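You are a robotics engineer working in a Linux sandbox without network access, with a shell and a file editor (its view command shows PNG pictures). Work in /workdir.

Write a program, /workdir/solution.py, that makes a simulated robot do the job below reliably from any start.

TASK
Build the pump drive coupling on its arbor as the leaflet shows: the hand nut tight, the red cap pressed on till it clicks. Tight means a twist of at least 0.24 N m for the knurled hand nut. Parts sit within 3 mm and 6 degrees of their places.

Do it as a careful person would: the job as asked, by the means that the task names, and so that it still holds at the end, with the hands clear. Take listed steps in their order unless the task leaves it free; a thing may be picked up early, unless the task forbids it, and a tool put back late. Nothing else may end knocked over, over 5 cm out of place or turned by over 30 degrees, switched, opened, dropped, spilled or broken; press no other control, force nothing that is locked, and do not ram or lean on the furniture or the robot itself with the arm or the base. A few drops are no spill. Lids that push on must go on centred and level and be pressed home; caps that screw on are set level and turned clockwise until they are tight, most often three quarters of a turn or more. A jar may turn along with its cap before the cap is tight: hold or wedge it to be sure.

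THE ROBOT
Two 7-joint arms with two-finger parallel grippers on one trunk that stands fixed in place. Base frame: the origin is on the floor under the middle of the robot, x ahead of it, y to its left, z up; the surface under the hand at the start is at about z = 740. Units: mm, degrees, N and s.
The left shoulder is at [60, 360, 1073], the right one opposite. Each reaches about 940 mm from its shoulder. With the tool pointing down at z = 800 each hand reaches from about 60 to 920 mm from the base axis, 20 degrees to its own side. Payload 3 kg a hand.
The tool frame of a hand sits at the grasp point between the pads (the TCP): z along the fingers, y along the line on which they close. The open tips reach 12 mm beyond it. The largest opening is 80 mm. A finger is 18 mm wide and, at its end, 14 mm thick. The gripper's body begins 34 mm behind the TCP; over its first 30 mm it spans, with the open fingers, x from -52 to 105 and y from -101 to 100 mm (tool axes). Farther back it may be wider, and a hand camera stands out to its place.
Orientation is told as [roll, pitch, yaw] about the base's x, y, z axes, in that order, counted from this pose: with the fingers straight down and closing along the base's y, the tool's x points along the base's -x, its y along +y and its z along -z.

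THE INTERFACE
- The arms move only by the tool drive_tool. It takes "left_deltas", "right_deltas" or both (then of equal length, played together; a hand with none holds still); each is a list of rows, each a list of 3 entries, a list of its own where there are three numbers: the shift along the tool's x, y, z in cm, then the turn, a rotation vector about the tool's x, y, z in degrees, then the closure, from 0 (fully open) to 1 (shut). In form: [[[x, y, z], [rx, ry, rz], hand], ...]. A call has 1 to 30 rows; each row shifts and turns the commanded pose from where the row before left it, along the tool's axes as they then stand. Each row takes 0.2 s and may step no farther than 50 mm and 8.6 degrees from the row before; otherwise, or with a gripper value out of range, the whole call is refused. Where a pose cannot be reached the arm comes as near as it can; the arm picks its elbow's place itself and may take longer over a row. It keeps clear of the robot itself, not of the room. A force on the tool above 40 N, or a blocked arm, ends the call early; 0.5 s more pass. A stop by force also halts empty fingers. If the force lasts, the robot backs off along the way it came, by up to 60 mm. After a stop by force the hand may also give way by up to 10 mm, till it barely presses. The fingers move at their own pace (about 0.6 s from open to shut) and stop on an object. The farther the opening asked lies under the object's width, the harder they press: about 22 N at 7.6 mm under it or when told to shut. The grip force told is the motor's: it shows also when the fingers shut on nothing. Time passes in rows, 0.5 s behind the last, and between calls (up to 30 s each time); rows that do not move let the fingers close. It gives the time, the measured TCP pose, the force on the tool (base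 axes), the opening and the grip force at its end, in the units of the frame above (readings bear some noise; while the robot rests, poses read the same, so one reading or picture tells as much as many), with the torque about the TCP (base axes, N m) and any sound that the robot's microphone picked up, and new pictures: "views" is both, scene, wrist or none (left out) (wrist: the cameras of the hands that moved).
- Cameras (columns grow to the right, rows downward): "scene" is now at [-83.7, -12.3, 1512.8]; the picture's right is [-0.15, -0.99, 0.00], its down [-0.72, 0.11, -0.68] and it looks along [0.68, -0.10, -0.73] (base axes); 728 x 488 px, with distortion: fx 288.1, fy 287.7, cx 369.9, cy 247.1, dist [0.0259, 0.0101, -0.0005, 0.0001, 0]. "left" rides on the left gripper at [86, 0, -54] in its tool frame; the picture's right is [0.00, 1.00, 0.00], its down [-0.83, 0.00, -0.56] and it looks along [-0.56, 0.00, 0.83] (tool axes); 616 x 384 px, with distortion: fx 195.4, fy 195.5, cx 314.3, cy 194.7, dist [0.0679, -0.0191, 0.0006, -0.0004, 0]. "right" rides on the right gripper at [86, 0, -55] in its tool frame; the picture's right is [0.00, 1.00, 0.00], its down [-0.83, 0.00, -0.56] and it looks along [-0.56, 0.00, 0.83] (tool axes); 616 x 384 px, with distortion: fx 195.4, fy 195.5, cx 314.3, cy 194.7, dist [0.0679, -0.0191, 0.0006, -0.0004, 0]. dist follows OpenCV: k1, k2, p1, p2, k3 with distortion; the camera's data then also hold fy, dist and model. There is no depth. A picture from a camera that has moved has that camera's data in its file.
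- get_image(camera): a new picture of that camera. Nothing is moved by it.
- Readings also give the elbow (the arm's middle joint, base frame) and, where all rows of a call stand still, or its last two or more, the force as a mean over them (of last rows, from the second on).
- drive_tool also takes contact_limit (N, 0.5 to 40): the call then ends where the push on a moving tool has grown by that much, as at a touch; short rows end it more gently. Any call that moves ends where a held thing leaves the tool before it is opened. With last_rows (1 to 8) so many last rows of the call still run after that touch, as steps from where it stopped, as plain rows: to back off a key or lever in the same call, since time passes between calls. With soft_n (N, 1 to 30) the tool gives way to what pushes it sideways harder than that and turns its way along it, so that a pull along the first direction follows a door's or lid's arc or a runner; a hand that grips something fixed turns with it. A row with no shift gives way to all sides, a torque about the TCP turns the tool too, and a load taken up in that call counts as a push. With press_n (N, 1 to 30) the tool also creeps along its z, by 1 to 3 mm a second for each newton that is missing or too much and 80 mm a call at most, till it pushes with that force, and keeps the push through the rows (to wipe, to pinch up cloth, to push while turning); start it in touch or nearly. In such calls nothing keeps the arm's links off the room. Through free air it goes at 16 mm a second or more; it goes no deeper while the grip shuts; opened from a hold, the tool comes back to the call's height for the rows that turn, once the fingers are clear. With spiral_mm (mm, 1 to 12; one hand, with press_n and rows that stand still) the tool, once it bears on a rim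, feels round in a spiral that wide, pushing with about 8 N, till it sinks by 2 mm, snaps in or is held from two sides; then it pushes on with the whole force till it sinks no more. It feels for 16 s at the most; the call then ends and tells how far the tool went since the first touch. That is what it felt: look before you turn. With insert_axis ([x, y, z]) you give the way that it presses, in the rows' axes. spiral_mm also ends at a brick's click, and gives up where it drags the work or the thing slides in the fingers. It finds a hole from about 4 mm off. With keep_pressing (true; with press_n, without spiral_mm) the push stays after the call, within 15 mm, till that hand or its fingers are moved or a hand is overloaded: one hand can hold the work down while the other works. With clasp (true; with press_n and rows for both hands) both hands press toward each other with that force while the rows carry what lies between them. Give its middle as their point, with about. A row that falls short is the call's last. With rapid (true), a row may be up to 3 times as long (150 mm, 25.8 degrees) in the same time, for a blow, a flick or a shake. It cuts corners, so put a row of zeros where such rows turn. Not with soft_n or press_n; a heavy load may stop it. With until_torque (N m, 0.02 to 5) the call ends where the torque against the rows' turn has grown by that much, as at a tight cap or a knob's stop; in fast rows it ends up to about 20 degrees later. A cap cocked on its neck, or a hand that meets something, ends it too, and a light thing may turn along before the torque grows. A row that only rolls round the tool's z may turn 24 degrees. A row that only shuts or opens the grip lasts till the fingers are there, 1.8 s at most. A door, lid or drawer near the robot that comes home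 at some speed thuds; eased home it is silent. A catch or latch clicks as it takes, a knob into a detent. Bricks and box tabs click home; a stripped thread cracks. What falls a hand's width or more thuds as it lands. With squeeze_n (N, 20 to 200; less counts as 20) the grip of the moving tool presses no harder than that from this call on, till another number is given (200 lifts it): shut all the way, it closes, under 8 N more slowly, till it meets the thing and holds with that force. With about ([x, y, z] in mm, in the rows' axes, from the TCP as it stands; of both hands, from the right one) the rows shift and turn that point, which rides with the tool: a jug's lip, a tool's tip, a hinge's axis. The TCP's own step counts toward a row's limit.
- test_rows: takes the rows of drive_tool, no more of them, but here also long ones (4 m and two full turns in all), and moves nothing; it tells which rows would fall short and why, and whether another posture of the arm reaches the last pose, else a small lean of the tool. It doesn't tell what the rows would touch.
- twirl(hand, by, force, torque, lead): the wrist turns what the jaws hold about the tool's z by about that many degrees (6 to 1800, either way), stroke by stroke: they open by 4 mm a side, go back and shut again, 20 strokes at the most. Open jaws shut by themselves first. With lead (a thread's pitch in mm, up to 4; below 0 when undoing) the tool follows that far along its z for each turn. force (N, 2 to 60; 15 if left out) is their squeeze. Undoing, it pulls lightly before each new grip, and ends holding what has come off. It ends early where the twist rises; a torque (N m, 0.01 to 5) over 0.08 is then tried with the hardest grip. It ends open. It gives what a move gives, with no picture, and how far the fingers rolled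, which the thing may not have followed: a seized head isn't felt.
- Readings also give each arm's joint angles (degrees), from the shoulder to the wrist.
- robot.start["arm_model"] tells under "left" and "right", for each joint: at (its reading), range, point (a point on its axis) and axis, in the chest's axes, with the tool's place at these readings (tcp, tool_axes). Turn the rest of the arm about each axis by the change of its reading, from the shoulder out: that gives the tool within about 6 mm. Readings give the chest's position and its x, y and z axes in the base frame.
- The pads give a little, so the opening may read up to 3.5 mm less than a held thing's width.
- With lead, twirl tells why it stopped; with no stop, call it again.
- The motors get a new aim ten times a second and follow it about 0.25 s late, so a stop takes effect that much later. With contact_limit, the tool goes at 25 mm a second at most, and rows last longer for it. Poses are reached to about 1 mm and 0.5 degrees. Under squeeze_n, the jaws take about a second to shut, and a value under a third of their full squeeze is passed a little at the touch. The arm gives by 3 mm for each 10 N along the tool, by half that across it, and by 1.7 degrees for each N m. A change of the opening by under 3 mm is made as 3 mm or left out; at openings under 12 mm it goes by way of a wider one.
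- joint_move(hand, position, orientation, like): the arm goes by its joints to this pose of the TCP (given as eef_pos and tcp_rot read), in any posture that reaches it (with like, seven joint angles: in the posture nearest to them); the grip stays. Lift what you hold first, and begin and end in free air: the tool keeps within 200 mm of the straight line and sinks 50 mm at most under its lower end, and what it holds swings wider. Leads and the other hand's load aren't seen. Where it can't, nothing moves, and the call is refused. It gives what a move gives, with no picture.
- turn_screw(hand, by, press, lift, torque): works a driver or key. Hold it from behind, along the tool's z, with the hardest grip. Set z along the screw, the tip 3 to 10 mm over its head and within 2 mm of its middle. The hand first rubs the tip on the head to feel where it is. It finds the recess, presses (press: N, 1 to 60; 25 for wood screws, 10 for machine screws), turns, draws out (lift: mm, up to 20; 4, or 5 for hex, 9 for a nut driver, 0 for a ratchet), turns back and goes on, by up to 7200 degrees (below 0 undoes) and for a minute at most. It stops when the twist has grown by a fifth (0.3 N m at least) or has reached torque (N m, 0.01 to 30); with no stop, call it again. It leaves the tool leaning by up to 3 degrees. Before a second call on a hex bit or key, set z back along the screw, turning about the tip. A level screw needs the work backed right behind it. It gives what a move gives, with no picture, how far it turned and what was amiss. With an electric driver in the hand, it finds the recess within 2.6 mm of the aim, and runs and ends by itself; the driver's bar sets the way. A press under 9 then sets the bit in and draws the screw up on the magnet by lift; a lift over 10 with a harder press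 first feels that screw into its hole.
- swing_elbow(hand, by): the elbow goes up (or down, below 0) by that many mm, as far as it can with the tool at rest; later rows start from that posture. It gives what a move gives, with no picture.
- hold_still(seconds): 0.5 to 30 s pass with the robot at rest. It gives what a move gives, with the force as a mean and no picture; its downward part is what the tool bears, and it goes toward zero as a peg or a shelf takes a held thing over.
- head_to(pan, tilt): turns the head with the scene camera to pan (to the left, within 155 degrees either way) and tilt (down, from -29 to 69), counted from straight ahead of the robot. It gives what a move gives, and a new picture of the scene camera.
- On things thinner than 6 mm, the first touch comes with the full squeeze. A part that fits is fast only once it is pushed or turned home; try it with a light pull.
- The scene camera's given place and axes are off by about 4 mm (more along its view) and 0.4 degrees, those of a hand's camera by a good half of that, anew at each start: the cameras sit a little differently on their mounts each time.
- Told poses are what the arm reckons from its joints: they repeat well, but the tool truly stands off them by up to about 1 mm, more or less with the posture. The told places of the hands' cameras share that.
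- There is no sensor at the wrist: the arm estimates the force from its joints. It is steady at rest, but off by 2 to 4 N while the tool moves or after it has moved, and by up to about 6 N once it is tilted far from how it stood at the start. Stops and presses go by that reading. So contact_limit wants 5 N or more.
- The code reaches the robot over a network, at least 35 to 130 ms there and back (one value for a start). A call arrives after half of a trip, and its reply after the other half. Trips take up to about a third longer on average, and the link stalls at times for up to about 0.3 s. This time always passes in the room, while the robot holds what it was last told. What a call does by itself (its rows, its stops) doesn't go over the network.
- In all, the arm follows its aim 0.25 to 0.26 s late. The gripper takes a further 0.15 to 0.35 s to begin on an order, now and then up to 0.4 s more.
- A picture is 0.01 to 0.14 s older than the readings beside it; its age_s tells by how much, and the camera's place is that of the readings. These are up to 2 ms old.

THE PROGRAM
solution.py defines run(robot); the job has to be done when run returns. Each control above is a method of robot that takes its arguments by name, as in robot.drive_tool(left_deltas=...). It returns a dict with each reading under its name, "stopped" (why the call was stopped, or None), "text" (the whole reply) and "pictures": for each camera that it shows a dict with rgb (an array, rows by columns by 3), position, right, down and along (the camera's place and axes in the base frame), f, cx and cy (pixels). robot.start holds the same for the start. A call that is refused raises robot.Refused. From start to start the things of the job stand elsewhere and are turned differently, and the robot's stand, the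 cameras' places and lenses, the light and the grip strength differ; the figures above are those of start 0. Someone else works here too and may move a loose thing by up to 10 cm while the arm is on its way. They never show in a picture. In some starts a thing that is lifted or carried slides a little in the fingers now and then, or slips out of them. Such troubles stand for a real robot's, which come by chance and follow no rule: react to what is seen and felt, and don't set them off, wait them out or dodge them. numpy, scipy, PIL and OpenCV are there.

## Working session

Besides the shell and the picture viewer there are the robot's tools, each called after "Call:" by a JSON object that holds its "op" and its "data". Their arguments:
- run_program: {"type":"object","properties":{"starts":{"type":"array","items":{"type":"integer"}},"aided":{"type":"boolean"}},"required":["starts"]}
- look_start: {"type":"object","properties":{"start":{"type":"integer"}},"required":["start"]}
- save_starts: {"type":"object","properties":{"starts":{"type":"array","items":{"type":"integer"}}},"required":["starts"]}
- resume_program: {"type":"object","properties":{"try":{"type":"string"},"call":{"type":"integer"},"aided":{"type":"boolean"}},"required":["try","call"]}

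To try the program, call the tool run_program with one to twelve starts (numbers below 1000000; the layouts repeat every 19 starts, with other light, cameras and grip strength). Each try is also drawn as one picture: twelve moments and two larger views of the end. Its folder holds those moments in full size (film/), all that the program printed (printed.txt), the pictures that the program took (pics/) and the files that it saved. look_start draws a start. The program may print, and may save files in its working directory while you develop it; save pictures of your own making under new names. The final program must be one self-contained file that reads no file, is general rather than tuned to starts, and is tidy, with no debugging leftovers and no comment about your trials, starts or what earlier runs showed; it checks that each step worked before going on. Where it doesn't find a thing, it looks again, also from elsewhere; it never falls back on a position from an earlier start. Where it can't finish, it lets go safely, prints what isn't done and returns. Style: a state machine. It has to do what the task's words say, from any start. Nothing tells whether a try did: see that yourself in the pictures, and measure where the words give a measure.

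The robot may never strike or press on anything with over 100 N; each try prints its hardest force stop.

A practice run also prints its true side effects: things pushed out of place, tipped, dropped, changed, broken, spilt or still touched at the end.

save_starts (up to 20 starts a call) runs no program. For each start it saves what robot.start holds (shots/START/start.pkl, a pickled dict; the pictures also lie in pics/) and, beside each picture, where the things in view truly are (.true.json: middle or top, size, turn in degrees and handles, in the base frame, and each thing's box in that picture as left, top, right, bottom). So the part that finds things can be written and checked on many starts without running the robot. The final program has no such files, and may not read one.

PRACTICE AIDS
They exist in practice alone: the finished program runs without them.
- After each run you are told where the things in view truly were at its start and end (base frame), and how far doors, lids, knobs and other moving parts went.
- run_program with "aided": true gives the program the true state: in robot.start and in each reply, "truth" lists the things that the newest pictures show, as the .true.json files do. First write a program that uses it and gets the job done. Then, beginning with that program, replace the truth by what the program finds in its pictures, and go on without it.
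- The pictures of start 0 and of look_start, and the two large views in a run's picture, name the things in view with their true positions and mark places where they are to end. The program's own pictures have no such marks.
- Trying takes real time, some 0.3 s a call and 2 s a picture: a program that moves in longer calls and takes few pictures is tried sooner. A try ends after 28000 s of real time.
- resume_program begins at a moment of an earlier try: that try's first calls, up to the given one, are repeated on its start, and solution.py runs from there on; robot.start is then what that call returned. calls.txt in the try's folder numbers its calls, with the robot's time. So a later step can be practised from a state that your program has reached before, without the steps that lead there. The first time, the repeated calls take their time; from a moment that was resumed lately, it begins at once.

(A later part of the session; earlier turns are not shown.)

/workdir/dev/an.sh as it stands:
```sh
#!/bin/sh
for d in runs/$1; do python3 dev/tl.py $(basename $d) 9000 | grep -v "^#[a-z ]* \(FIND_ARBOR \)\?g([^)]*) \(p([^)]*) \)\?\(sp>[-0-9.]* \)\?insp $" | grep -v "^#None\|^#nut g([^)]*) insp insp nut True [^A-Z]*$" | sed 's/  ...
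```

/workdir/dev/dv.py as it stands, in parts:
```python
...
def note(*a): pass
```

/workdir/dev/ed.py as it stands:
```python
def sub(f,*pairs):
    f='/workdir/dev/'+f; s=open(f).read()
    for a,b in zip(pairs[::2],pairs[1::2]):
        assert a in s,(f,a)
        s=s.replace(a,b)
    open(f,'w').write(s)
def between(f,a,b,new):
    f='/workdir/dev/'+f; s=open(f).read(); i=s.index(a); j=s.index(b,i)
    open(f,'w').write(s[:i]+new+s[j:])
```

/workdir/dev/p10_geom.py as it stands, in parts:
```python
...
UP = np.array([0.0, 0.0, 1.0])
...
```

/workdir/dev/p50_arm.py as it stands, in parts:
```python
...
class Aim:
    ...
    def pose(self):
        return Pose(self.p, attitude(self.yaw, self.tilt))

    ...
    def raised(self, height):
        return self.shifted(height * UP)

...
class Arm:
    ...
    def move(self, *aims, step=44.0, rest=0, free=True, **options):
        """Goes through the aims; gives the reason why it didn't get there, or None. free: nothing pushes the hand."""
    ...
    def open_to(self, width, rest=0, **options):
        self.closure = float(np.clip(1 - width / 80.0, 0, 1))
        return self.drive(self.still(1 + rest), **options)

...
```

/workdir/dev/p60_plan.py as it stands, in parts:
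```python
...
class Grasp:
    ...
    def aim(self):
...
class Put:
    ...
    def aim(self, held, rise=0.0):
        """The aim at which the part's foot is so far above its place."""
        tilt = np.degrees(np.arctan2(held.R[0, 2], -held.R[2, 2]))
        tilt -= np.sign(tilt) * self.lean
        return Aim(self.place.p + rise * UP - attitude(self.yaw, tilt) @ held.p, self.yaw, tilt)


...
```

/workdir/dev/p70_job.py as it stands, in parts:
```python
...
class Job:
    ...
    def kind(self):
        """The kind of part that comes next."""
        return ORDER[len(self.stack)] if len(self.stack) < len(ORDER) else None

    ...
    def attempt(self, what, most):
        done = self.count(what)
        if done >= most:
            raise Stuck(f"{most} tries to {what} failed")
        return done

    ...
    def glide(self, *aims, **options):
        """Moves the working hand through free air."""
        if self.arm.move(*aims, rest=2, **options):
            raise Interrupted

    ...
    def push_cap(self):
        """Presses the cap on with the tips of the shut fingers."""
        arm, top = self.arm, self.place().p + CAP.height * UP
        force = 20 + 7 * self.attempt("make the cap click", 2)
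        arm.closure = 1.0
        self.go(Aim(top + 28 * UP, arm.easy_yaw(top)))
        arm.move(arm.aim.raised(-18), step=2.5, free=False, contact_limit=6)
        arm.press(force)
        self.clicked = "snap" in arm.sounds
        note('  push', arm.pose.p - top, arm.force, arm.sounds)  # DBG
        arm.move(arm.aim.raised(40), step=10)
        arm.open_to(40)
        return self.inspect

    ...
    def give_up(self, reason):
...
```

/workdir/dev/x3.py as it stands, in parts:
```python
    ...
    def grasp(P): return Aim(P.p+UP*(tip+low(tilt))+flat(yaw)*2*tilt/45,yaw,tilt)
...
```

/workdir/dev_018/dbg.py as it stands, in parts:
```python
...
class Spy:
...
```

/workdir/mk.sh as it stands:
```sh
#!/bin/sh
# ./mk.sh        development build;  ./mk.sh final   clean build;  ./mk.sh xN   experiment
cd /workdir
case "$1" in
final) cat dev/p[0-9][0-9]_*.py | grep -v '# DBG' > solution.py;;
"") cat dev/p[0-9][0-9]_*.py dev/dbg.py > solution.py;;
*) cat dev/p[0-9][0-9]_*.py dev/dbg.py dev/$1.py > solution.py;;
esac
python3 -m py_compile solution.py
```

```bash
cd /workdir; cat dev/dbg.py; cat dev/x6.py; grep -n "DBG" dev/p*.py | head -60
```

```text
import pickle,builtins
def log(*a): builtins.print(*a,file=open('log.txt','a'))
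np.set_printoptions(precision=2,suppress=True,linewidth=200)
NM={'square-bore drive hub':'drive hub','spacer collar':'collar','drive pin':'pin','coupling bush':'bush','pump-side hub':'pump hub','thrust washer':'washer','knurled hand nut':'nut','thread guard cap':'cap'}
class Spy:
    def __init__(s,r): s._r=r; s.n=0; s.start=r.start; s.Refused=r.Refused; s.last=r.start; s.tag=''; s.note={}; s.seen={}
    def __getattr__(s,k):
        f=getattr(s._r,k)
        def g(**a):
            r=f(**a); s.n+=1
            if k=='get_image':
                pickle.dump(dict(pic=r['pictures'][a['camera']],last={x:y for x,y in s.last.items() if x!='pictures'},truth=r.get('truth'),h=a['camera'],**s.note),open(f"v{s.n:03d}_{a['camera'][0]}_{s.tag}.pkl",'wb'))
                log(f'   pic {s.n}')
                s.truth=r.get('truth')
                for t in s.truth or []: s.seen[t['name'],tuple(t['centre'])]=t
            elif k=='test_rows':
                if 'every row is in reach' not in r['text']: log('   TEST',r['text'][:150].replace('would fall short',''))
            else:
                s.last=r
                if 'thud' in r['text'] or 'left the tool' in r['text']: s.seen={}; log('   DROP at',r['left_eef_pos'],r['right_eef_pos'])
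                extra=[l for l in r['text'].split('\n') if not l.startswith(('left','right','chest','head','time_s','truth','stops so far'))]
                if extra: log(f'   [{s.n}]',' | '.join(extra)[:330].replace('the force on the tool','F').replace("the commanded pose now lies on the row's line, as far along as the tool got",'..'))
            return r
        return g
def show(a,tag=''):
    print(f'[{a.robot.n}]',tag,a.pose.p,'rot',rotvec(a.pose.R@a.aim.pose.R.T),'F',a.force,'T',a.torque,'w',a.width,a.reply[a.name+'_finger_force'])

NM.update({'pin rack':'pin rack','washer stand':'washer stand','coupling leaflet':'leaflet'})
def note(*a):
    log(*[np.round(x,2) if isinstance(x,(float,np.ndarray)) else x for x in a])
def dbg_truth(job,pose,kind=None):
    kind=kind or job.kind; T=[t for t in getattr(job.robot,'truth',None) or [] if NM.get(t['name'])==kind.name]
    if not T: return ''
    c=pose.out([0,0,kind.height/2]); t=min(T,key=lambda t:norm(t['centre']-c))
    return f"err {np.round(c-t['centre'],1)} tilt {t['tilt']}"+(f" yaw {wrap(pose.yaw-t['yaw']-90,kind.period):.1f}" if kind.period else '')
def dbg_stock(job):
    keep=getattr(job.robot,'truth',None); job.robot.truth=list(job.robot.seen.values())
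    for t in job.tall[:1]+job.holders+job.loose: note('   stock',t.kind.name,t.pose.p,round(t.pose.yaw),t.support,dbg_truth(job,t.pose,t.kind))
    for t in job.robot.truth:
        if t['tilt']>5: note('   TILTED',t)
    job.robot.seen={}; job.robot.truth=keep

class DropJob(Job):
    def carry(self):
        if self.holding() and len(self.stack) in DROPS and self.count('dropped')<DROPS[len(self.stack)]:
            a=self.arm; f=RNG.uniform(0,0.6)
            a.move(a.aim.at_height(TRAVEL))
            end=Aim(self.arbor.pose.p,a.aim.yaw,a.aim.tilt).at_height(TRAVEL); mid=a.aim.toward(end,f); mid.tilt+=RNG.uniform(20,60)*(abs(mid.tilt)<30)
            a.move(mid); a.closure=0.0; a.move(mid.toward(end,0.25),step=15,rest=3); log('   DROP (test) at',mid.p)
            return self.lost
        return Job.carry(self)
def run(robot):
    global RNG,DROPS
    RNG=np.random.default_rng(int(abs(robot.start['left_eef_pos'][0])*10))
    DROPS={11:1,12:1,13:1}
    DropJob(Spy(robot)).run()
dev/p50_arm.py:47:        self.reply = reply  # DBG
dev/p50_arm.py:102:                note('  SHORT', self.pose.p - batch[-1].p, self.distance(batch[-1]))  # DBG
dev/p50_arm.py:111:            if self.distance(self.aim) > 4: note('  off', self.pose.p - self.aim.p, self.distance(self.aim))  # DBG
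dev/p50_arm.py:161:                note('  untwist', self.joints)  # DBG
dev/p70_job.py:38:            note('STATE', state.__name__, self.kind and self.kind.name, self.arm.reply['time_s'])  # DBG
dev/p70_job.py:121:        note('  register', fit.pose.p - self.arbor.pose.p, fit.support, fit.count)  # DBG
dev/p70_job.py:135:            note('  elbow refused', aim.p, aim.yaw, aim.tilt)  # DBG
dev/p70_job.py:254:            note('  calib', fit.pose.p, fit.pose.yaw, fit.support, fit.mount)  # DBG
dev/p70_job.py:269:        self.robot.seen = {}; self.robot.tag = 'sv'  # DBG
dev/p70_job.py:307:        dbg_stock(self); self.robot.tag = ''  # DBG
dev/p70_job.py:314:        self.robot.tag = 'st'  # DBG
dev/p70_job.py:316:        self.robot.tag = ''  # DBG
dev/p70_job.py:322:            for thing in found: note('  study', thing.centre - part.centre, thing.lean, thing.pose.R[:, 2], thing.support, dbg_truth(self, thing.pose))  # DBG
dev/p70_job.py:342:            cost = _  # DBG
dev/p70_job.py:348:                g = self.grasp; note('  grasp', g.arm.name, g.aim.p, g.aim.yaw, g.tilt, 'o', g.opening, 'tip', g.tip, g.along, g.aside, g.back, 'sk', g.skew, 'cost', cost, 'q3', g.arm.joints[2])  # DBG
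dev/p70_job.py:369:        note('  close', fit.pose.p - part.pose.p, fit.pose.yaw, fit.support, fit.count, dbg_truth(self, fit.pose))  # DBG
dev/p70_job.py:381:                note('   nb', thing.kind.name, fit.pose.p - thing.pose.p, round(fit.support, 2), fit.count)  # DBG
dev/p70_job.py:392:            note('  grip short', arm.pose.p - grasp.aim.p, arm.force, stopped)  # DBG
dev/p70_job.py:398:        note('  width', arm.width, 'held', self.held.p)  # DBG
dev/p70_job.py:423:                note('  put', put.yaw, put.aim(self.held).tilt, put.drop, 'cost', _)  # DBG
dev/p70_job.py:458:        note('  set down', low.p, low.yaw, low.tilt)  # DBG
dev/p70_job.py:500:        self.robot.note = dict(kind=kind.name, held=(self.held.p, self.held.R), mount=arm.mount, white=arm.white, world=[(b.kind.name, b.pose.p, b.pose.R) for b in [self.arbor] + self.stack]); self.robot.tag = 'align'  # DBG
dev/p70_job.py:502:        self.robot.note = dict(mount=arm.mount, white=arm.white); self.robot.tag = ''  # DBG
dev/p70_job.py:506:            note('  doubt', fit.pose.p - self.held.p, fit.support)  # DBG
dev/p70_job.py:508:            self.robot.note = dict(kind=kind.name, held=(self.held.p, self.held.R), mount=arm.mount, white=arm.white, world=[(b.kind.name, b.pose.p, b.pose.R) for b in [self.arbor] + self.stack]); self.robot.tag = 'clear'  # DBG
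dev/p70_job.py:510:            self.robot.note = dict(mount=arm.mount, white=arm.white); self.robot.tag = ''  # DBG
dev/p70_job.py:511:        note('  inhand', upright(0, 0, 0, arm.aim.yaw).into((arm.pose * fit.pose).p - (arm.pose * self.held).p), rotvec(fit.pose.R @ self.held.R.T)[1], fit.support, fit.count, dbg_truth(self, arm.pose * fit.pose))  # DBG
dev/p70_job.py:518:            note('  host', fit.pose.p - host.pose.p, fit.pose.yaw - host.pose.yaw, fit.support, fit.count)  # DBG
dev/p70_job.py:537:            note('  down', round(self.rise(), 1), arm.force, (arm.pose * self.held).p[:2] - put.place.p[:2])  # DBG
dev/p70_job.py:545:                note('  spiral', round(self.rise(), 1), arm.force, (arm.pose * self.held).p[:2] - put.place.p[:2])  # DBG
dev/p70_job.py:552:                note('  press', self.rise(), self.arm.sounds)  # DBG
dev/p70_job.py:574:        note('  inspect', best.pose.p - pose.p, best.pose.yaw - pose.yaw, best.support, best.count, dbg_truth(self, best.pose))  # DBG
dev/p70_job.py:605:        note('  push', arm.pose.p - top, arm.force, arm.sounds)  # DBG
dev/p70_job.py:631:        note('  stroke', angle, nut.pose.p[2] - BENCH, arm.width, arm.force, arm.torque)  # DBG
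dev/p70_job.py:651:        note('  nut', tight, fit.pose.p - self.arbor.pose.p, fit.support, dbg_truth(self, fit.pose))  # DBG
dev/p70_job.py:685:    robot = Spy(robot)  # DBG
```

View /tmp/ev.png

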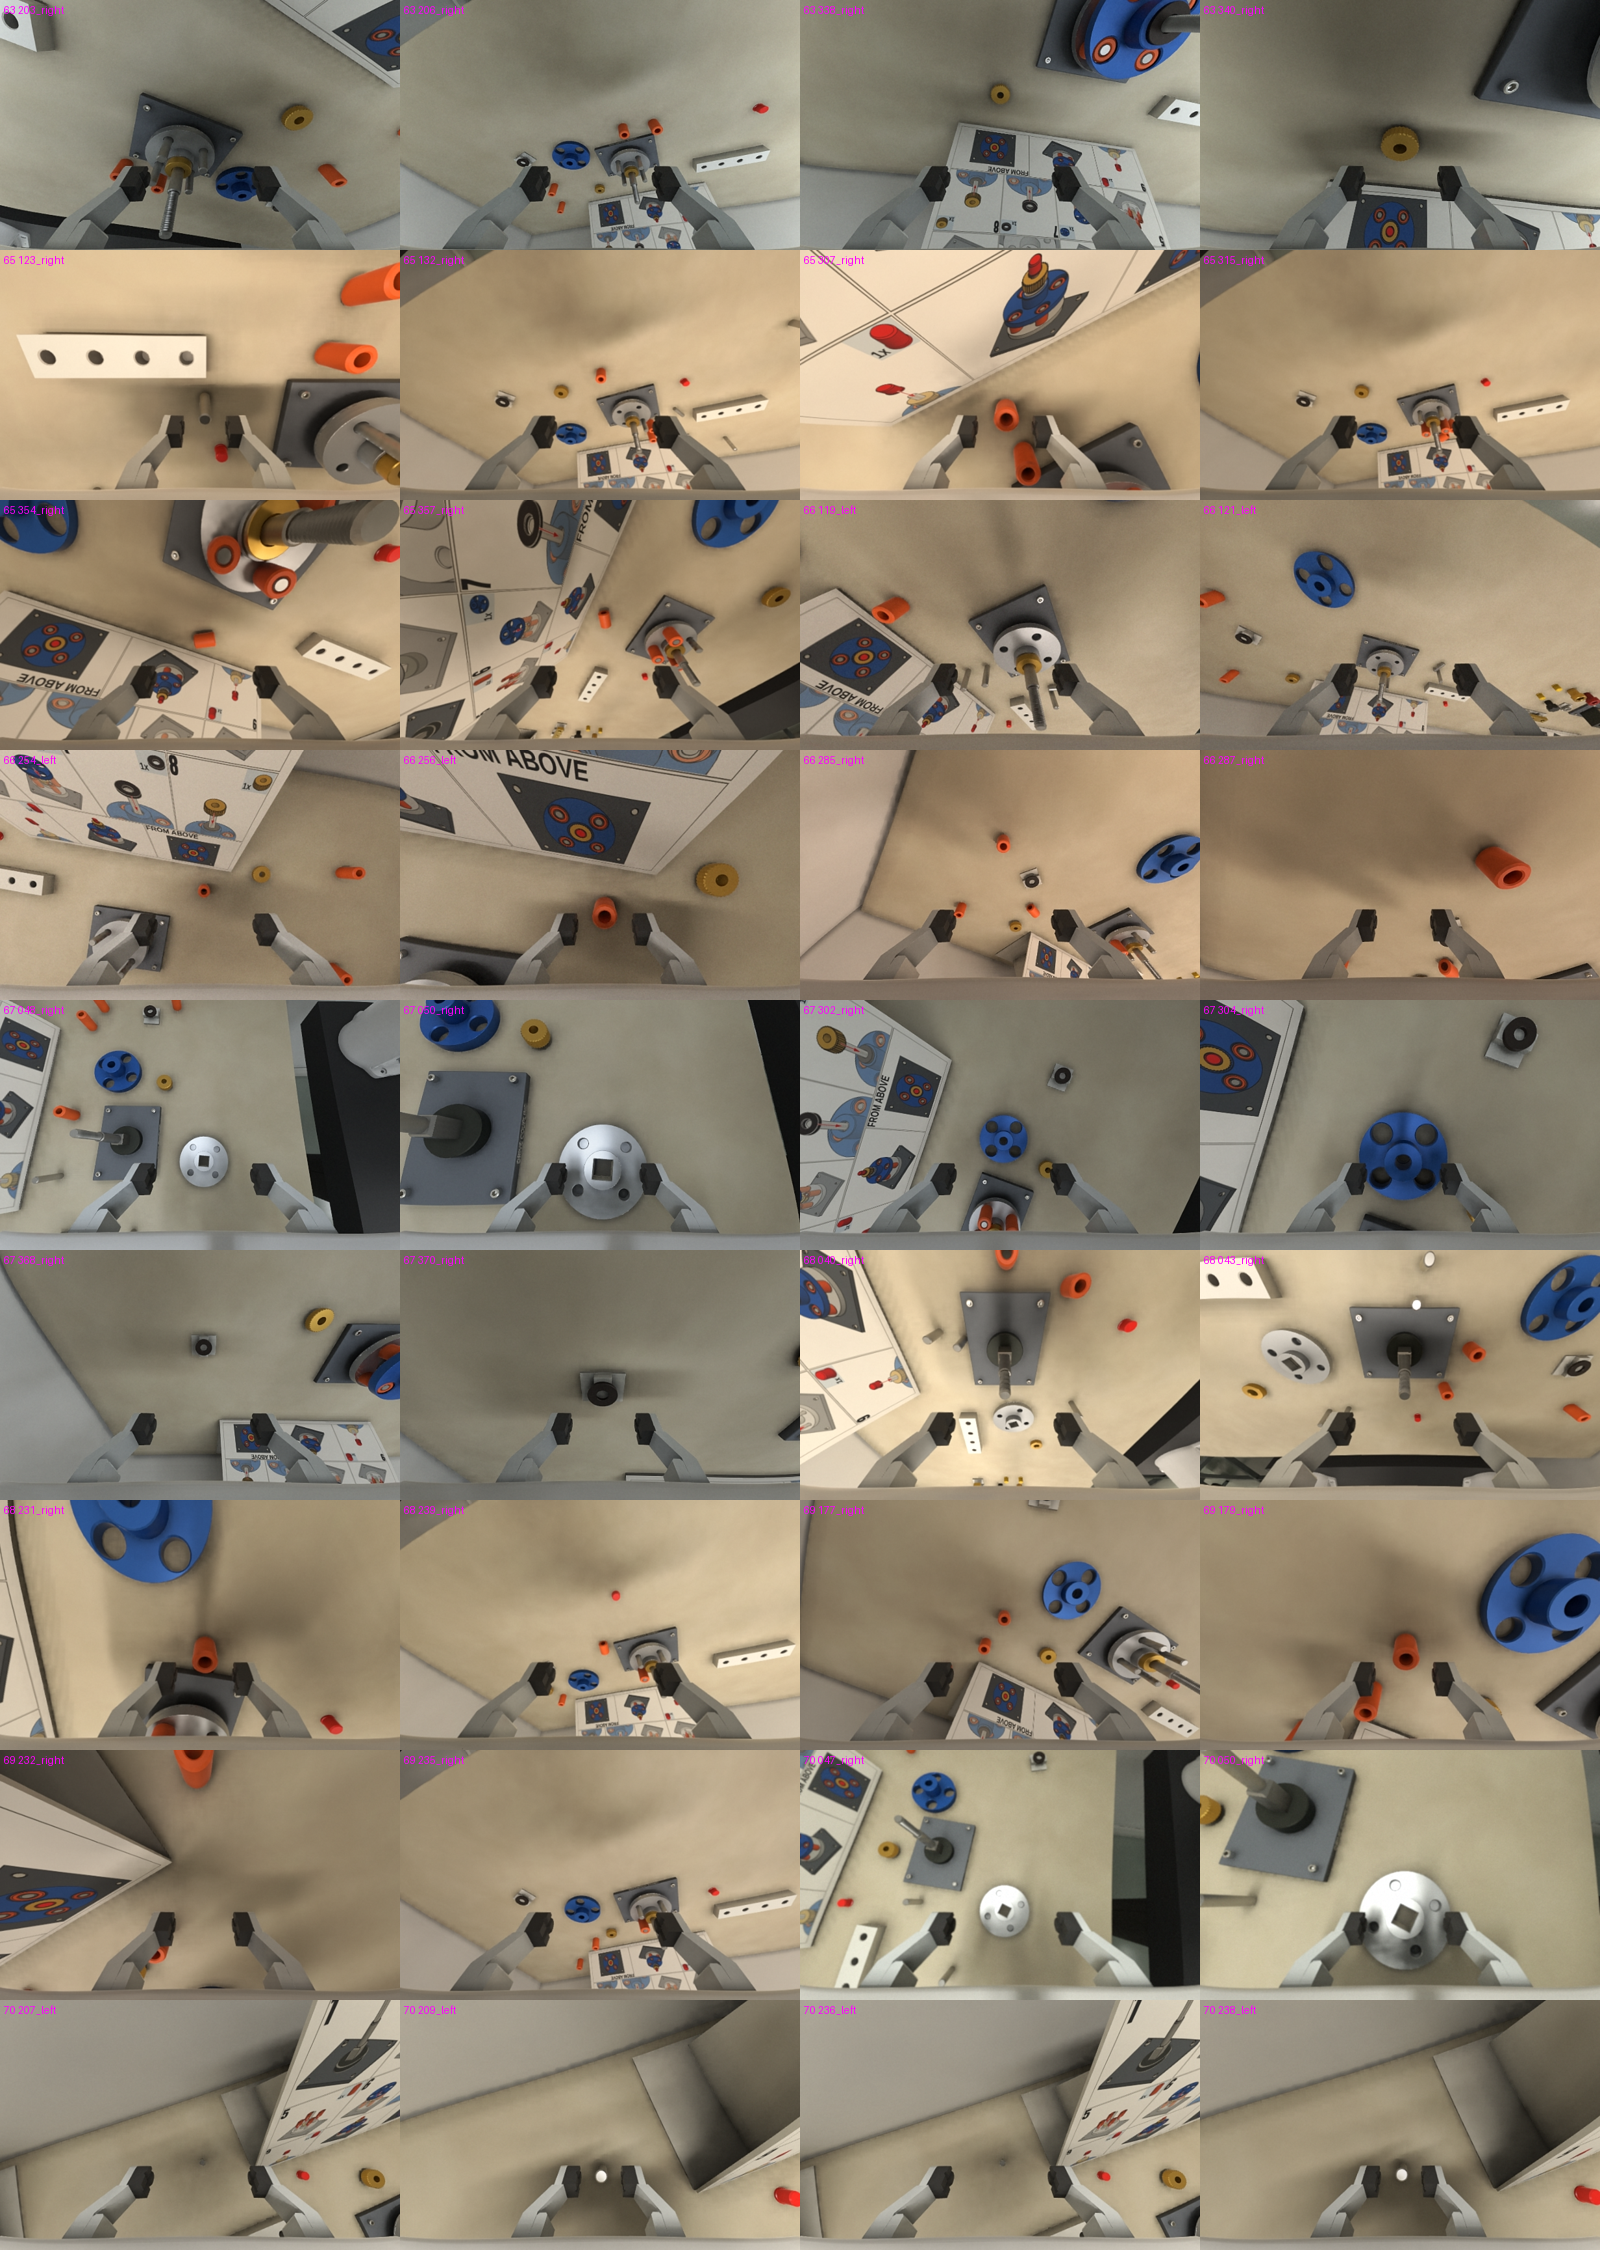

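```bash
cd /workdir/dev; sed -n 30,48p p70_job.py; sed -n 385,412p p70_job.py; sed -n 462,492p p70_job.py; sed -n 660,690p p70_job.py; sed -n 200,250p ../runs/036_start70/calls.txt | tr '\n' ';'
```

```text
        self.views, self.refuted, self.fruitless = [], [], []
        self.fallen, self.unconfirmed = {}, []
        self.grasp = self.gripped = self.held = self.put = self.nut = None
        self.tries = collections.Counter()

    def run(self):
        state = self.find_arbor
        while state:
            note('STATE', state.__name__, self.kind and self.kind.name, self.arm.reply['time_s'])  # DBG
            try:
                state = state()
            except Interrupted:
                state = self.recover
            except (Stuck, self.robot.Refused) as reason:
                state = self.give_up(reason)

    # ---- what is known

    @property
                    thing.pose = fit.pose
        return True

    def grip(self):
        grasp, part, arm = self.grasp, self.grasp.part, self.arm
        stopped = arm.move(*[grasp.aim.raised(rise) for rise in (25, 4, 2, 0)], step=10, contact_limit=8)
        if norm(arm.pose.p - grasp.aim.p) > 3.5:
            note('  grip short', arm.pose.p - grasp.aim.p, arm.force, stopped)  # DBG
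            self.fruitless.append((arm, grasp.aim))
            self.glide(arm.aim.at_height(TRAVEL))
            return self.miss if "force" in (stopped or "") else self.choose
        self.held = self.gripped = grasp.hold(arm.pose)
        arm.open_to(0)
        note('  width', arm.width, 'held', self.held.p)  # DBG
        if not self.holding():
            self.held = None
            arm.open_to(grasp.opening)
            return self.miss
        self.loose.remove(part)
        self.put, self.clicked = None, False
        arm.move(arm.aim.raised(20), step=10, free=False)
        return self.carry

    def miss(self):
        """The part wasn't as it seemed: the hand draws back to look again."""
        self.refuted.append(self.grasp.part)
        self.glide(self.arm.aim.at_height(TRAVEL))
        return self.survey
        self.let_go()
        return part

    def let_go(self):
        self.arm.open_to(self.arm.width + 11, rest=1)
        self.held = None
        self.arm.move(self.arm.aim.raised(40), step=10, rest=2)

    def lost(self):
        """The part has left the fingers; over its place it may have fallen home."""
        self.held, self.fallen[self.kind] = None, self.arm.pose.p
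        self.attempt("keep hold of the part", 6)
        self.glide(self.arm.aim.at_height(max(self.arm.aim.p[2], TRAVEL)))
        over_place = self.put and norm((self.arm.pose.p - self.put.place.p)[:2]) < 40
        return self.inspect if over_place else self.survey

    def recover(self):
        """Goes on after a move that ended early."""
        if self.held and not self.holding():
            return self.lost
        self.attempt("get through without a touch", 4)
        if self.held:
            return self.carry
        self.park()
        return self.screw if self.nut else self.survey if self.calibrated else self.find_arbor

    # ---- states: putting it on

    def align(self):
        """Holds the part just over its place and measures both; a pin in doubt also higher up, clear of the arbor."""
        arm, kind = self.arm, self.kind
            return self.tighten
        if not tight:
            self.unconfirmed.append("the nut is down, but the fingers slip on it below the asked twist")
        self.stack.append(self.nut)
        self.nut = None
        return self.choose

    # ---- the end

    def finish(self):
        self.park()
        print(f"Not done: {'; '.join(self.unconfirmed)}." if self.unconfirmed else "The coupling is built.")

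    def give_up(self, reason):
        try:
            if self.held and self.holding():
                self.set_down()
            self.park()
        except (Interrupted, self.robot.Refused):
            print("The hand could not be taken clear.")
        if self.kind:
            print(f"Not done: {', '.join(kind.name for kind in ORDER[len(self.stack):])} ({reason}).")


def run(robot):
    robot = Spy(robot)  # DBG
    Job(robot).run()
200 443.9 s get_image;201 445.9 s drive_tool;202 445.9 s get_image;203 447.9 s drive_tool;204 454.6 s drive_tool;205 455.7 s drive_tool;206 459.1 s drive_tool;207 459.2 s get_image;208 462.0 s drive_tool;209 462.2 s get_image;210 465.0 s drive_tool;211 465.0 s get_image;212 467.9 s drive_tool;213 467.9 s get_image;214 471.7 s drive_tool;215 475.1 s drive_tool;216 475.2 s get_image;217 478.0 s drive_tool;218 478.1 s get_image;219 480.9 s drive_tool;220 480.9 s get_image;221 483.7 s drive_tool;222 483.8 s get_image;223 483.9 s test_rows;224 488.5 s drive_tool;225 488.5 s get_image;226 488.6 s test_rows;227 494.2 s drive_tool;228 494.3 s get_image;229 494.4 s test_rows;230 500.0 s drive_tool;231 500.0 s get_image;232 500.1 s test_rows;233 505.7 s drive_tool;234 505.8 s get_image;235 532.5 s drive_tool;236 534.5 s drive_tool;237 534.6 s test_rows;238 538.8 s drive_tool;239 538.8 s get_image;240 539.4 s test_rows;241 546.0 s drive_tool;242 548.6 s drive_tool;243 548.6 s get_image;244 550.6 s drive_tool;245 550.7 s get_image;246 552.9 s drive_tool;247 554.1 s drive_tool;248 555.2 s drive_tool;249 555.3 s test_rows;250 561.7 s drive_tool;
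```

```bash
cd /workdir/dev; PYTHONPATH=. python3 - <<'E'
from ed import *
sub('p70_job.py',
'''            except (Stuck, self.robot.Refused) as reason:
                state = self.give_up(reason)''',
'''            except Exception as reason:
                note('GIVE UP', __import__('traceback').format_exc())  # DBG
                state = self.give_up(reason)''',
'''        self.refuted.append(self.grasp.part)
        self.glide(''',
'''        print(f"The {self.kind.name} could not be taken where it was seen; looking again.")
        self.refuted.append(self.grasp.part)
        self.glide(''',
'''        self.held, self.fallen[self.kind] = None, self.arm.pose.p
''',
'''        print(f"The {self.kind.name} has slipped out of the fingers; looking for it.")
        self.held, self.fallen[self.kind] = None, self.arm.pose.p
''',
'''        self.attempt("get through without a touch", 4)
''',
'''        print("A move ended early; planning anew.")
        self.attempt("get through without a touch", 4)
''')
E
cat > x8.py <<'E'

class NoPress(Job):
    def press_cap(self):
        self.clicked = "snap" in self.arm.sounds
        return self.release
def run(robot):
    NoPress(Spy(robot)).run()
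E
cd ..; ./mk.sh x8
```

```text
(no output)
```

Call:
{"op": "run_program", "data": {"starts": [70,66,65,63], "aided": true}}

```text
start 70: the program ran to its end; ended at 958 s after 426 calls; force stops 0; side effects: none; picture: runs/037_start70/film.png
truly, at the start (base frame, mm): drive pin middle [604.0, 165.0, 762.0], turned -94.0 degrees; coupling bush middle [652.0, -508.0, 757.0], turned 112.0 degrees; drive pin middle [724.0, 254.0, 762.0], turned -11.0 degrees; coupling bush middle [836.0, -330.0, 757.0], turned -161.0 degrees; drive pin middle [703.0, 51.0, 762.0], turned 105.0 degrees; coupling bush middle [663.0, -424.0, 757.0], turned 119.0 degrees; drive pin middle [944.0, 265.0, 762.0], turned 176.0 degrees; coupling bush middle [856.0, -451.0, 757.0], turned -130.0 degrees; square-bore drive hub middle [521.0, 38.0, 753.0], turned 163.0 degrees; spacer collar middle [686.0, 386.0, 745.0], turned 132.0 degrees; pump-side hub middle [740.0, -214.0, 756.0], turned -129.0 degrees; thrust washer middle [498.0, -351.0, 754.0], turned -74.0 degrees; knurled hand nut middle [798.0, -49.0, 748.0], turned 24.0 degrees; thread guard cap middle [847.0, 76.0, 747.0], turned 50.0 degrees; washer stand middle [498.0, -351.0, 746.0], turned -74.0 degrees
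truly, at the end (base frame, mm): drive pin middle [711.0, -91.0, 788.0], turned 24.0 degrees; coupling bush middle [711.0, -91.0, 793.0], turned 22.0 degrees; drive pin middle [659.0, -91.0, 788.0], turned -161.0 degrees; coupling bush middle [659.0, -39.0, 793.0], turned 157.0 degrees; drive pin middle [711.0, -39.0, 788.0], turned -115.0 degrees; coupling bush middle [711.0, -39.0, 793.0], turned 110.0 degrees; drive pin middle [659.0, -39.0, 788.0], turned -152.0 degrees; coupling bush middle [659.0, -91.0, 793.0], turned -76.0 degrees; square-bore drive hub middle [685.0, -65.0, 777.0], turned -180.0 degrees; pump-side hub middle [685.0, -65.0, 816.0], turned -91.0 degrees; thrust washer middle [686.0, -65.0, 834.0], turned 9.0 degrees; knurled hand nut middle [685.0, -65.0, 844.0], turned -161.0 degrees; thread guard cap middle [685.0, -65.0, 863.0], turned 81.0 degrees
The pin could not be taken where it was seen; looking again.
The bush could not be taken where it was seen; looking again.
The coupling is built.

start 66: the program ran to its end; ended at 1298 s after 553 calls; force stops 0; side effects: none; picture: runs/037_start66/film.png
truly, at the start (base frame, mm): drive pin middle [635.0, 257.0, 762.0], turned -137.0 degrees; coupling bush middle [770.0, -58.0, 757.0], turned -99.0 degrees; drive pin middle [645.0, 210.0, 762.0], turned -146.0 degrees; coupling bush middle [647.0, -369.0, 757.0], turned 47.0 degrees; drive pin middle [773.0, 111.0, 762.0], turned 70.0 degrees; coupling bush middle [857.0, -340.0, 757.0], turned 39.0 degrees; drive pin middle [730.0, 118.0, 762.0], turned 138.0 degrees; coupling bush middle [575.0, -291.0, 757.0], turned -18.0 degrees; square-bore drive hub middle [549.0, 430.0, 753.0], turned 69.0 degrees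; spacer collar middle [488.0, 125.0, 745.0], turned -130.0 degrees; pump-side hub middle [465.0, -83.0, 756.0], turned -135.0 degrees; thrust washer middle [675.0, -261.0, 754.0], turned -116.0 degrees; knurled hand nut middle [824.0, -173.0, 748.0], turned -64.0 degrees; thread guard cap middle [807.0, 382.0, 747.0], turned 99.0 degrees; washer stand middle [675.0, -261.0, 746.0], turned -116.0 degrees
truly, at the end (base frame, mm): drive pin middle [661.0, 111.0, 788.0], turned -47.0 degrees; coupling bush middle [661.0, 111.0, 793.0], turned 101.0 degrees; coupling bush middle [608.0, 111.0, 793.0], turned 156.0 degrees; drive pin middle [608.0, 111.0, 788.0], turned 48.0 degrees; coupling bush middle [609.0, 59.0, 793.0], turned 98.0 degrees; drive pin middle [609.0, 59.0, 788.0], turned 127.0 degrees; coupling bush middle [661.0, 59.0, 793.0], turned -98.0 degrees; square-bore drive hub middle [635.0, 85.0, 777.0], turned 0.0 degrees; pump-side hub middle [635.0, 85.0, 816.0], turned -90.0 degrees; thrust washer middle [635.0, 85.0, 834.0], turned 15.0 degrees; knurled hand nut middle [635.0, 85.0, 844.0], turned -75.0 degrees; thread guard cap middle [635.0, 85.0, 863.0], turned 68.0 degrees
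The pin has slipped out of the fingers; looking for it.
The pin has slipped out of the fingers; looking for it.
The pin has slipped out of the fingers; looking for it.
The coupling is built.

start 65: the program ran to its end; ended at 963 s after 421 calls; force stops 0; side effects: none; picture: runs/037_start65/film.png
truly, at the start (base frame, mm): drive pin middle [892.0, 210.0, 762.0], turned 112.0 degrees; coupling bush middle [781.0, -26.0, 757.0], turned -125.0 degrees; drive pin middle [674.0, 110.0, 762.0], turned -8.0 degrees; coupling bush middle [725.0, -18.0, 757.0], turned 39.0 degrees; drive pin middle [516.0, 276.0, 762.0], turned -106.0 degrees; coupling bush middle [494.0, -100.0, 757.0], turned 15.0 degrees; drive pin middle [628.0, 92.0, 762.0], turned -161.0 degrees; coupling bush middle [688.0, -462.0, 757.0], turned 98.0 degrees; square-bore drive hub middle [488.0, 144.0, 753.0], turned 108.0 degrees; spacer collar middle [539.0, -23.0, 745.0], turned 11.0 degrees; pump-side hub middle [694.0, -284.0, 756.0], turned 29.0 degrees; thrust washer middle [487.0, -377.0, 754.0], turned -53.0 degrees; knurled hand nut middle [512.0, -218.0, 748.0], turned -158.0 degrees; thread guard cap middle [592.0, 87.0, 747.0], turned 140.0 degrees; washer stand middle [487.0, -377.0, 746.0], turned -53.0 degrees; pin rack middle [725.0, 190.0, 750.0], turned -90.0 degrees
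truly, at the end (base frame, mm): drive pin middle [609.0, -39.0, 788.0], turned 81.0 degrees; coupling bush middle [609.0, -38.0, 793.0], turned -138.0 degrees; drive pin middle [661.0, -91.0, 788.0], turned 111.0 degrees; coupling bush middle [609.0, -91.0, 793.0], turned 79.0 degrees; drive pin middle [609.0, -91.0, 788.0], turned 164.0 degrees; coupling bush middle [661.0, -91.0, 793.0], turned -56.0 degrees; drive pin middle [662.0, -39.0, 788.0], turned 68.0 degrees; coupling bush middle [662.0, -39.0, 793.0], turned 119.0 degrees; square-bore drive hub middle [635.0, -65.0, 777.0], turned 0.0 degrees; pump-side hub middle [635.0, -65.0, 816.0], turned 89.0 degrees; thrust washer middle [635.0, -65.0, 834.0], turned 13.0 degrees; knurled hand nut middle [635.0, -65.0, 844.0], turned 162.0 degrees; thread guard cap middle [635.0, -65.0, 863.0], turned 134.0 degrees
The washer has slipped out of the fingers; looking for it.
The coupling is built.

start 63: the program ran to its end; ended at 842 s after 365 calls; force stops 0; side effects: none; picture: runs/037_start63/film.png
truly, at the start (base frame, mm): drive pin middle [650.0, 279.0, 762.0], turned -104.0 degrees; coupling bush middle [543.0, 19.0, 757.0], turned 41.0 degrees; drive pin middle [765.0, 6.0, 762.0], turned 105.0 degrees; coupling bush middle [531.0, -52.0, 757.0], turned -46.0 degrees; drive pin middle [822.0, 208.0, 762.0], turned -9.0 degrees; coupling bush middle [711.0, -275.0, 757.0], turned 63.0 degrees; drive pin middle [490.0, -62.0, 762.0], turned -140.0 degrees; coupling bush middle [804.0, -374.0, 757.0], turned 0.0 degrees; square-bore drive hub middle [614.0, 135.0, 753.0], turned -87.0 degrees; spacer collar middle [482.0, 1.0, 745.0], turned 98.0 degrees; pump-side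 hub middle [575.0, -215.0, 756.0], turned 72.0 degrees; thrust washer middle [545.0, -347.0, 754.0], turned -73.0 degrees; knurled hand nut middle [752.0, -196.0, 748.0], turned -91.0 degrees; thread guard cap middle [578.0, 232.0, 747.0], turned -81.0 degrees; washer stand middle [545.0, -347.0, 746.0], turned -73.0 degrees
truly, at the end (base frame, mm): drive pin middle [609.0, -91.0, 788.0], turned -171.0 degrees; coupling bush middle [610.0, -38.0, 793.0], turned 21.0 degrees; coupling bush middle [609.0, -91.0, 793.0], turned -33.0 degrees; drive pin middle [609.0, -38.0, 788.0], turned -38.0 degrees; coupling bush middle [662.0, -39.0, 793.0], turned 43.0 degrees; drive pin middle [661.0, -39.0, 788.0], turned -131.0 degrees; coupling bush middle [661.0, -92.0, 793.0], turned -130.0 degrees; square-bore drive hub middle [635.0, -65.0, 777.0], turned 90.0 degrees; pump-side hub middle [635.0, -65.0, 816.0], turned 88.0 degrees; thrust washer middle [635.0, -64.0, 834.0], turned -19.0 degrees; knurled hand nut middle [635.0, -65.0, 844.0], turned -108.0 degrees; thread guard cap middle [635.0, -65.0, 863.0], turned -95.0 degrees
The coupling is built.
```

```bash
cd /workdir; dev/an.sh '037*' 700; grep -h -B3 -A8 "  push" runs/037*/log.txt | cut -c1-260 | head -70; grep -B14 -A3 "grip short" runs/037_start70/log.txt | cut -c1-330
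```

```text
037_start63 
#drive hub FIND_ARBOR g(l y40 t45 c15) p(t45) off [-0.67 0.21 3.65] 4.03 insp 
#bush g(r y100 t15 c11) ih([-4.77 2. 2.09] -0.13 0.72 93 err [-2. 3.3 2.4] tilt 0) insp 
#cap g(l y-60 t0 c4) insp PUSH_CAP push [0.04 0.14 12.91] [-7.9 6.1 20.9] snap SHORT [-0.1 -0.1 -12.3] 12.47 insp 
037_start65 
#washer g(r y40 t15 c12) drop LOST SURVEY STUDY st(l0 0.74 e[1.5 -0.4 -0.2] t0) g(r y40 t15 c12) insp 
#cap g(l y-70 t0 c4) sp>2.2 insp PUSH_CAP push [0.05 0.14 13.14] [-6. 5.9 20.] snap SHORT [-0.1 -0.1 -11.1] 11.35 insp 
037_start66 
#pin g(r y190 t30 c24) p(t30) drop RECOVER LOST SURVEY s(0.78 e3 t90) T(pin [742, 120, 746] 90) STUDY st(l90 0.65 e[-2.1 -0.7 -0.1] t90) g(l y-9 t0 c87) close(0.75 e[-3.2, -0.7, -0.1]) drop LOST SURVEY s(0.54 e5 t90) T(pin [746, 121, 746] 90) STUDY st(l90 0.57 e[-0. -1.7 -0.1] t90) g(l y-184 t15 c87) STAGE drop RECOVER LOST SURVEY s(0.58 e5 t90) T(pin [422, 105, 746] 90) STUDY st(l90 0.6 e[-3. -1.6 -0.1] t90) g(r y148 t45 c18) close(0.45 e[-0.6, -3.0, -0.1]) p(t-45) insp 
037_start70 
#pin g(l y-210 t45 c47) close(0.35 e[-0.5, -1.2, -0.5]) MISS SURVEY g(l y-210 t45 c48) close(0.55 e[-3.8, 2.6, -0.5]) p(t45) ih([-6.69 0.48 -2.37] -0.08 0.76 32 err [1. -0.5 -2.8] tilt 0) insp 
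#bush g(r y40 t15 c11) close(0.0 e[11.1, 85.8, -0.5]) MISS SURVEY g(r y30 t15 c11) insp 
#cap g(l y-180 t30 c16) p(t30) insp PUSH_CAP push [0.67 -0.33 13.01] [-6.2 5.3 19.9] snap SHORT [-0.9 0.4 -11.4] 11.54 insp 
STATE push_cap cap 827.2
   [360] stopped in row 8 (left hand): F changed by as much as was asked; ..
   [361] heard: snap
  push [ 0.04  0.14 12.91] [-7.9  6.1 20.9] snap
  SHORT [ -0.1  -0.1 -12.3] 12.47
STATE inspect cap 836.8
   pic 364
  register [-0.12  0.    0.01] 1.0 112
  inspect [ 0.01  0.11 -0.15] -0.0 0.95 53 err [ 0.2 -0.2 -0.5] tilt 0
STATE choose None 836.8
STATE finish None 836.8
--
STATE push_cap cap 949.4
   [416] stopped in row 8 (left hand): F changed by as much as was asked; ..
   [417] heard: snap
  push [ 0.05  0.14 13.14] [-6.   5.9 20. ] snap
  SHORT [ -0.1  -0.1 -11.1] 11.35
STATE inspect cap 958.3
   pic 420
  register [-0.19 -0.05  0.09] 1.0 114
  inspect [ 0.06  0.18 -0.08] -0.0 0.93 53 err [-0.6  0.5 -0.5] tilt 0
STATE choose None 958.3
STATE finish None 958.3
--
STATE push_cap cap 943.3
   [421] stopped in row 8 (left hand): F changed by as much as was asked; ..
   [422] heard: snap
  push [ 0.67 -0.33 13.01] [-6.2  5.3 19.9] snap
  SHORT [ -0.9   0.4 -11.4] 11.54
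STATE inspect cap 953.8
   pic 425
  register [-0.45 -0.42 -0.17] 0.99 111
  inspect [ 0.06  0.08 -0.43] -0.0 0.91 46 err [-0.1 -0.1 -1. ] tilt 0
STATE choose None 953.8
STATE finish None 953.8
```

```bash
cd /workdir/dev; PYTHONPATH=. python3 - <<'E'
from ed import *
sub('p70_job.py','''        arm.move(arm.aim.raised(40), step=10)
        arm.open_to(40)''','''        arm.move(arm.aim.raised(40), step=10, rest=2)
        arm.open_to(40)''')
E
cd ..; ./mk.sh
```

```text
(no output)
```

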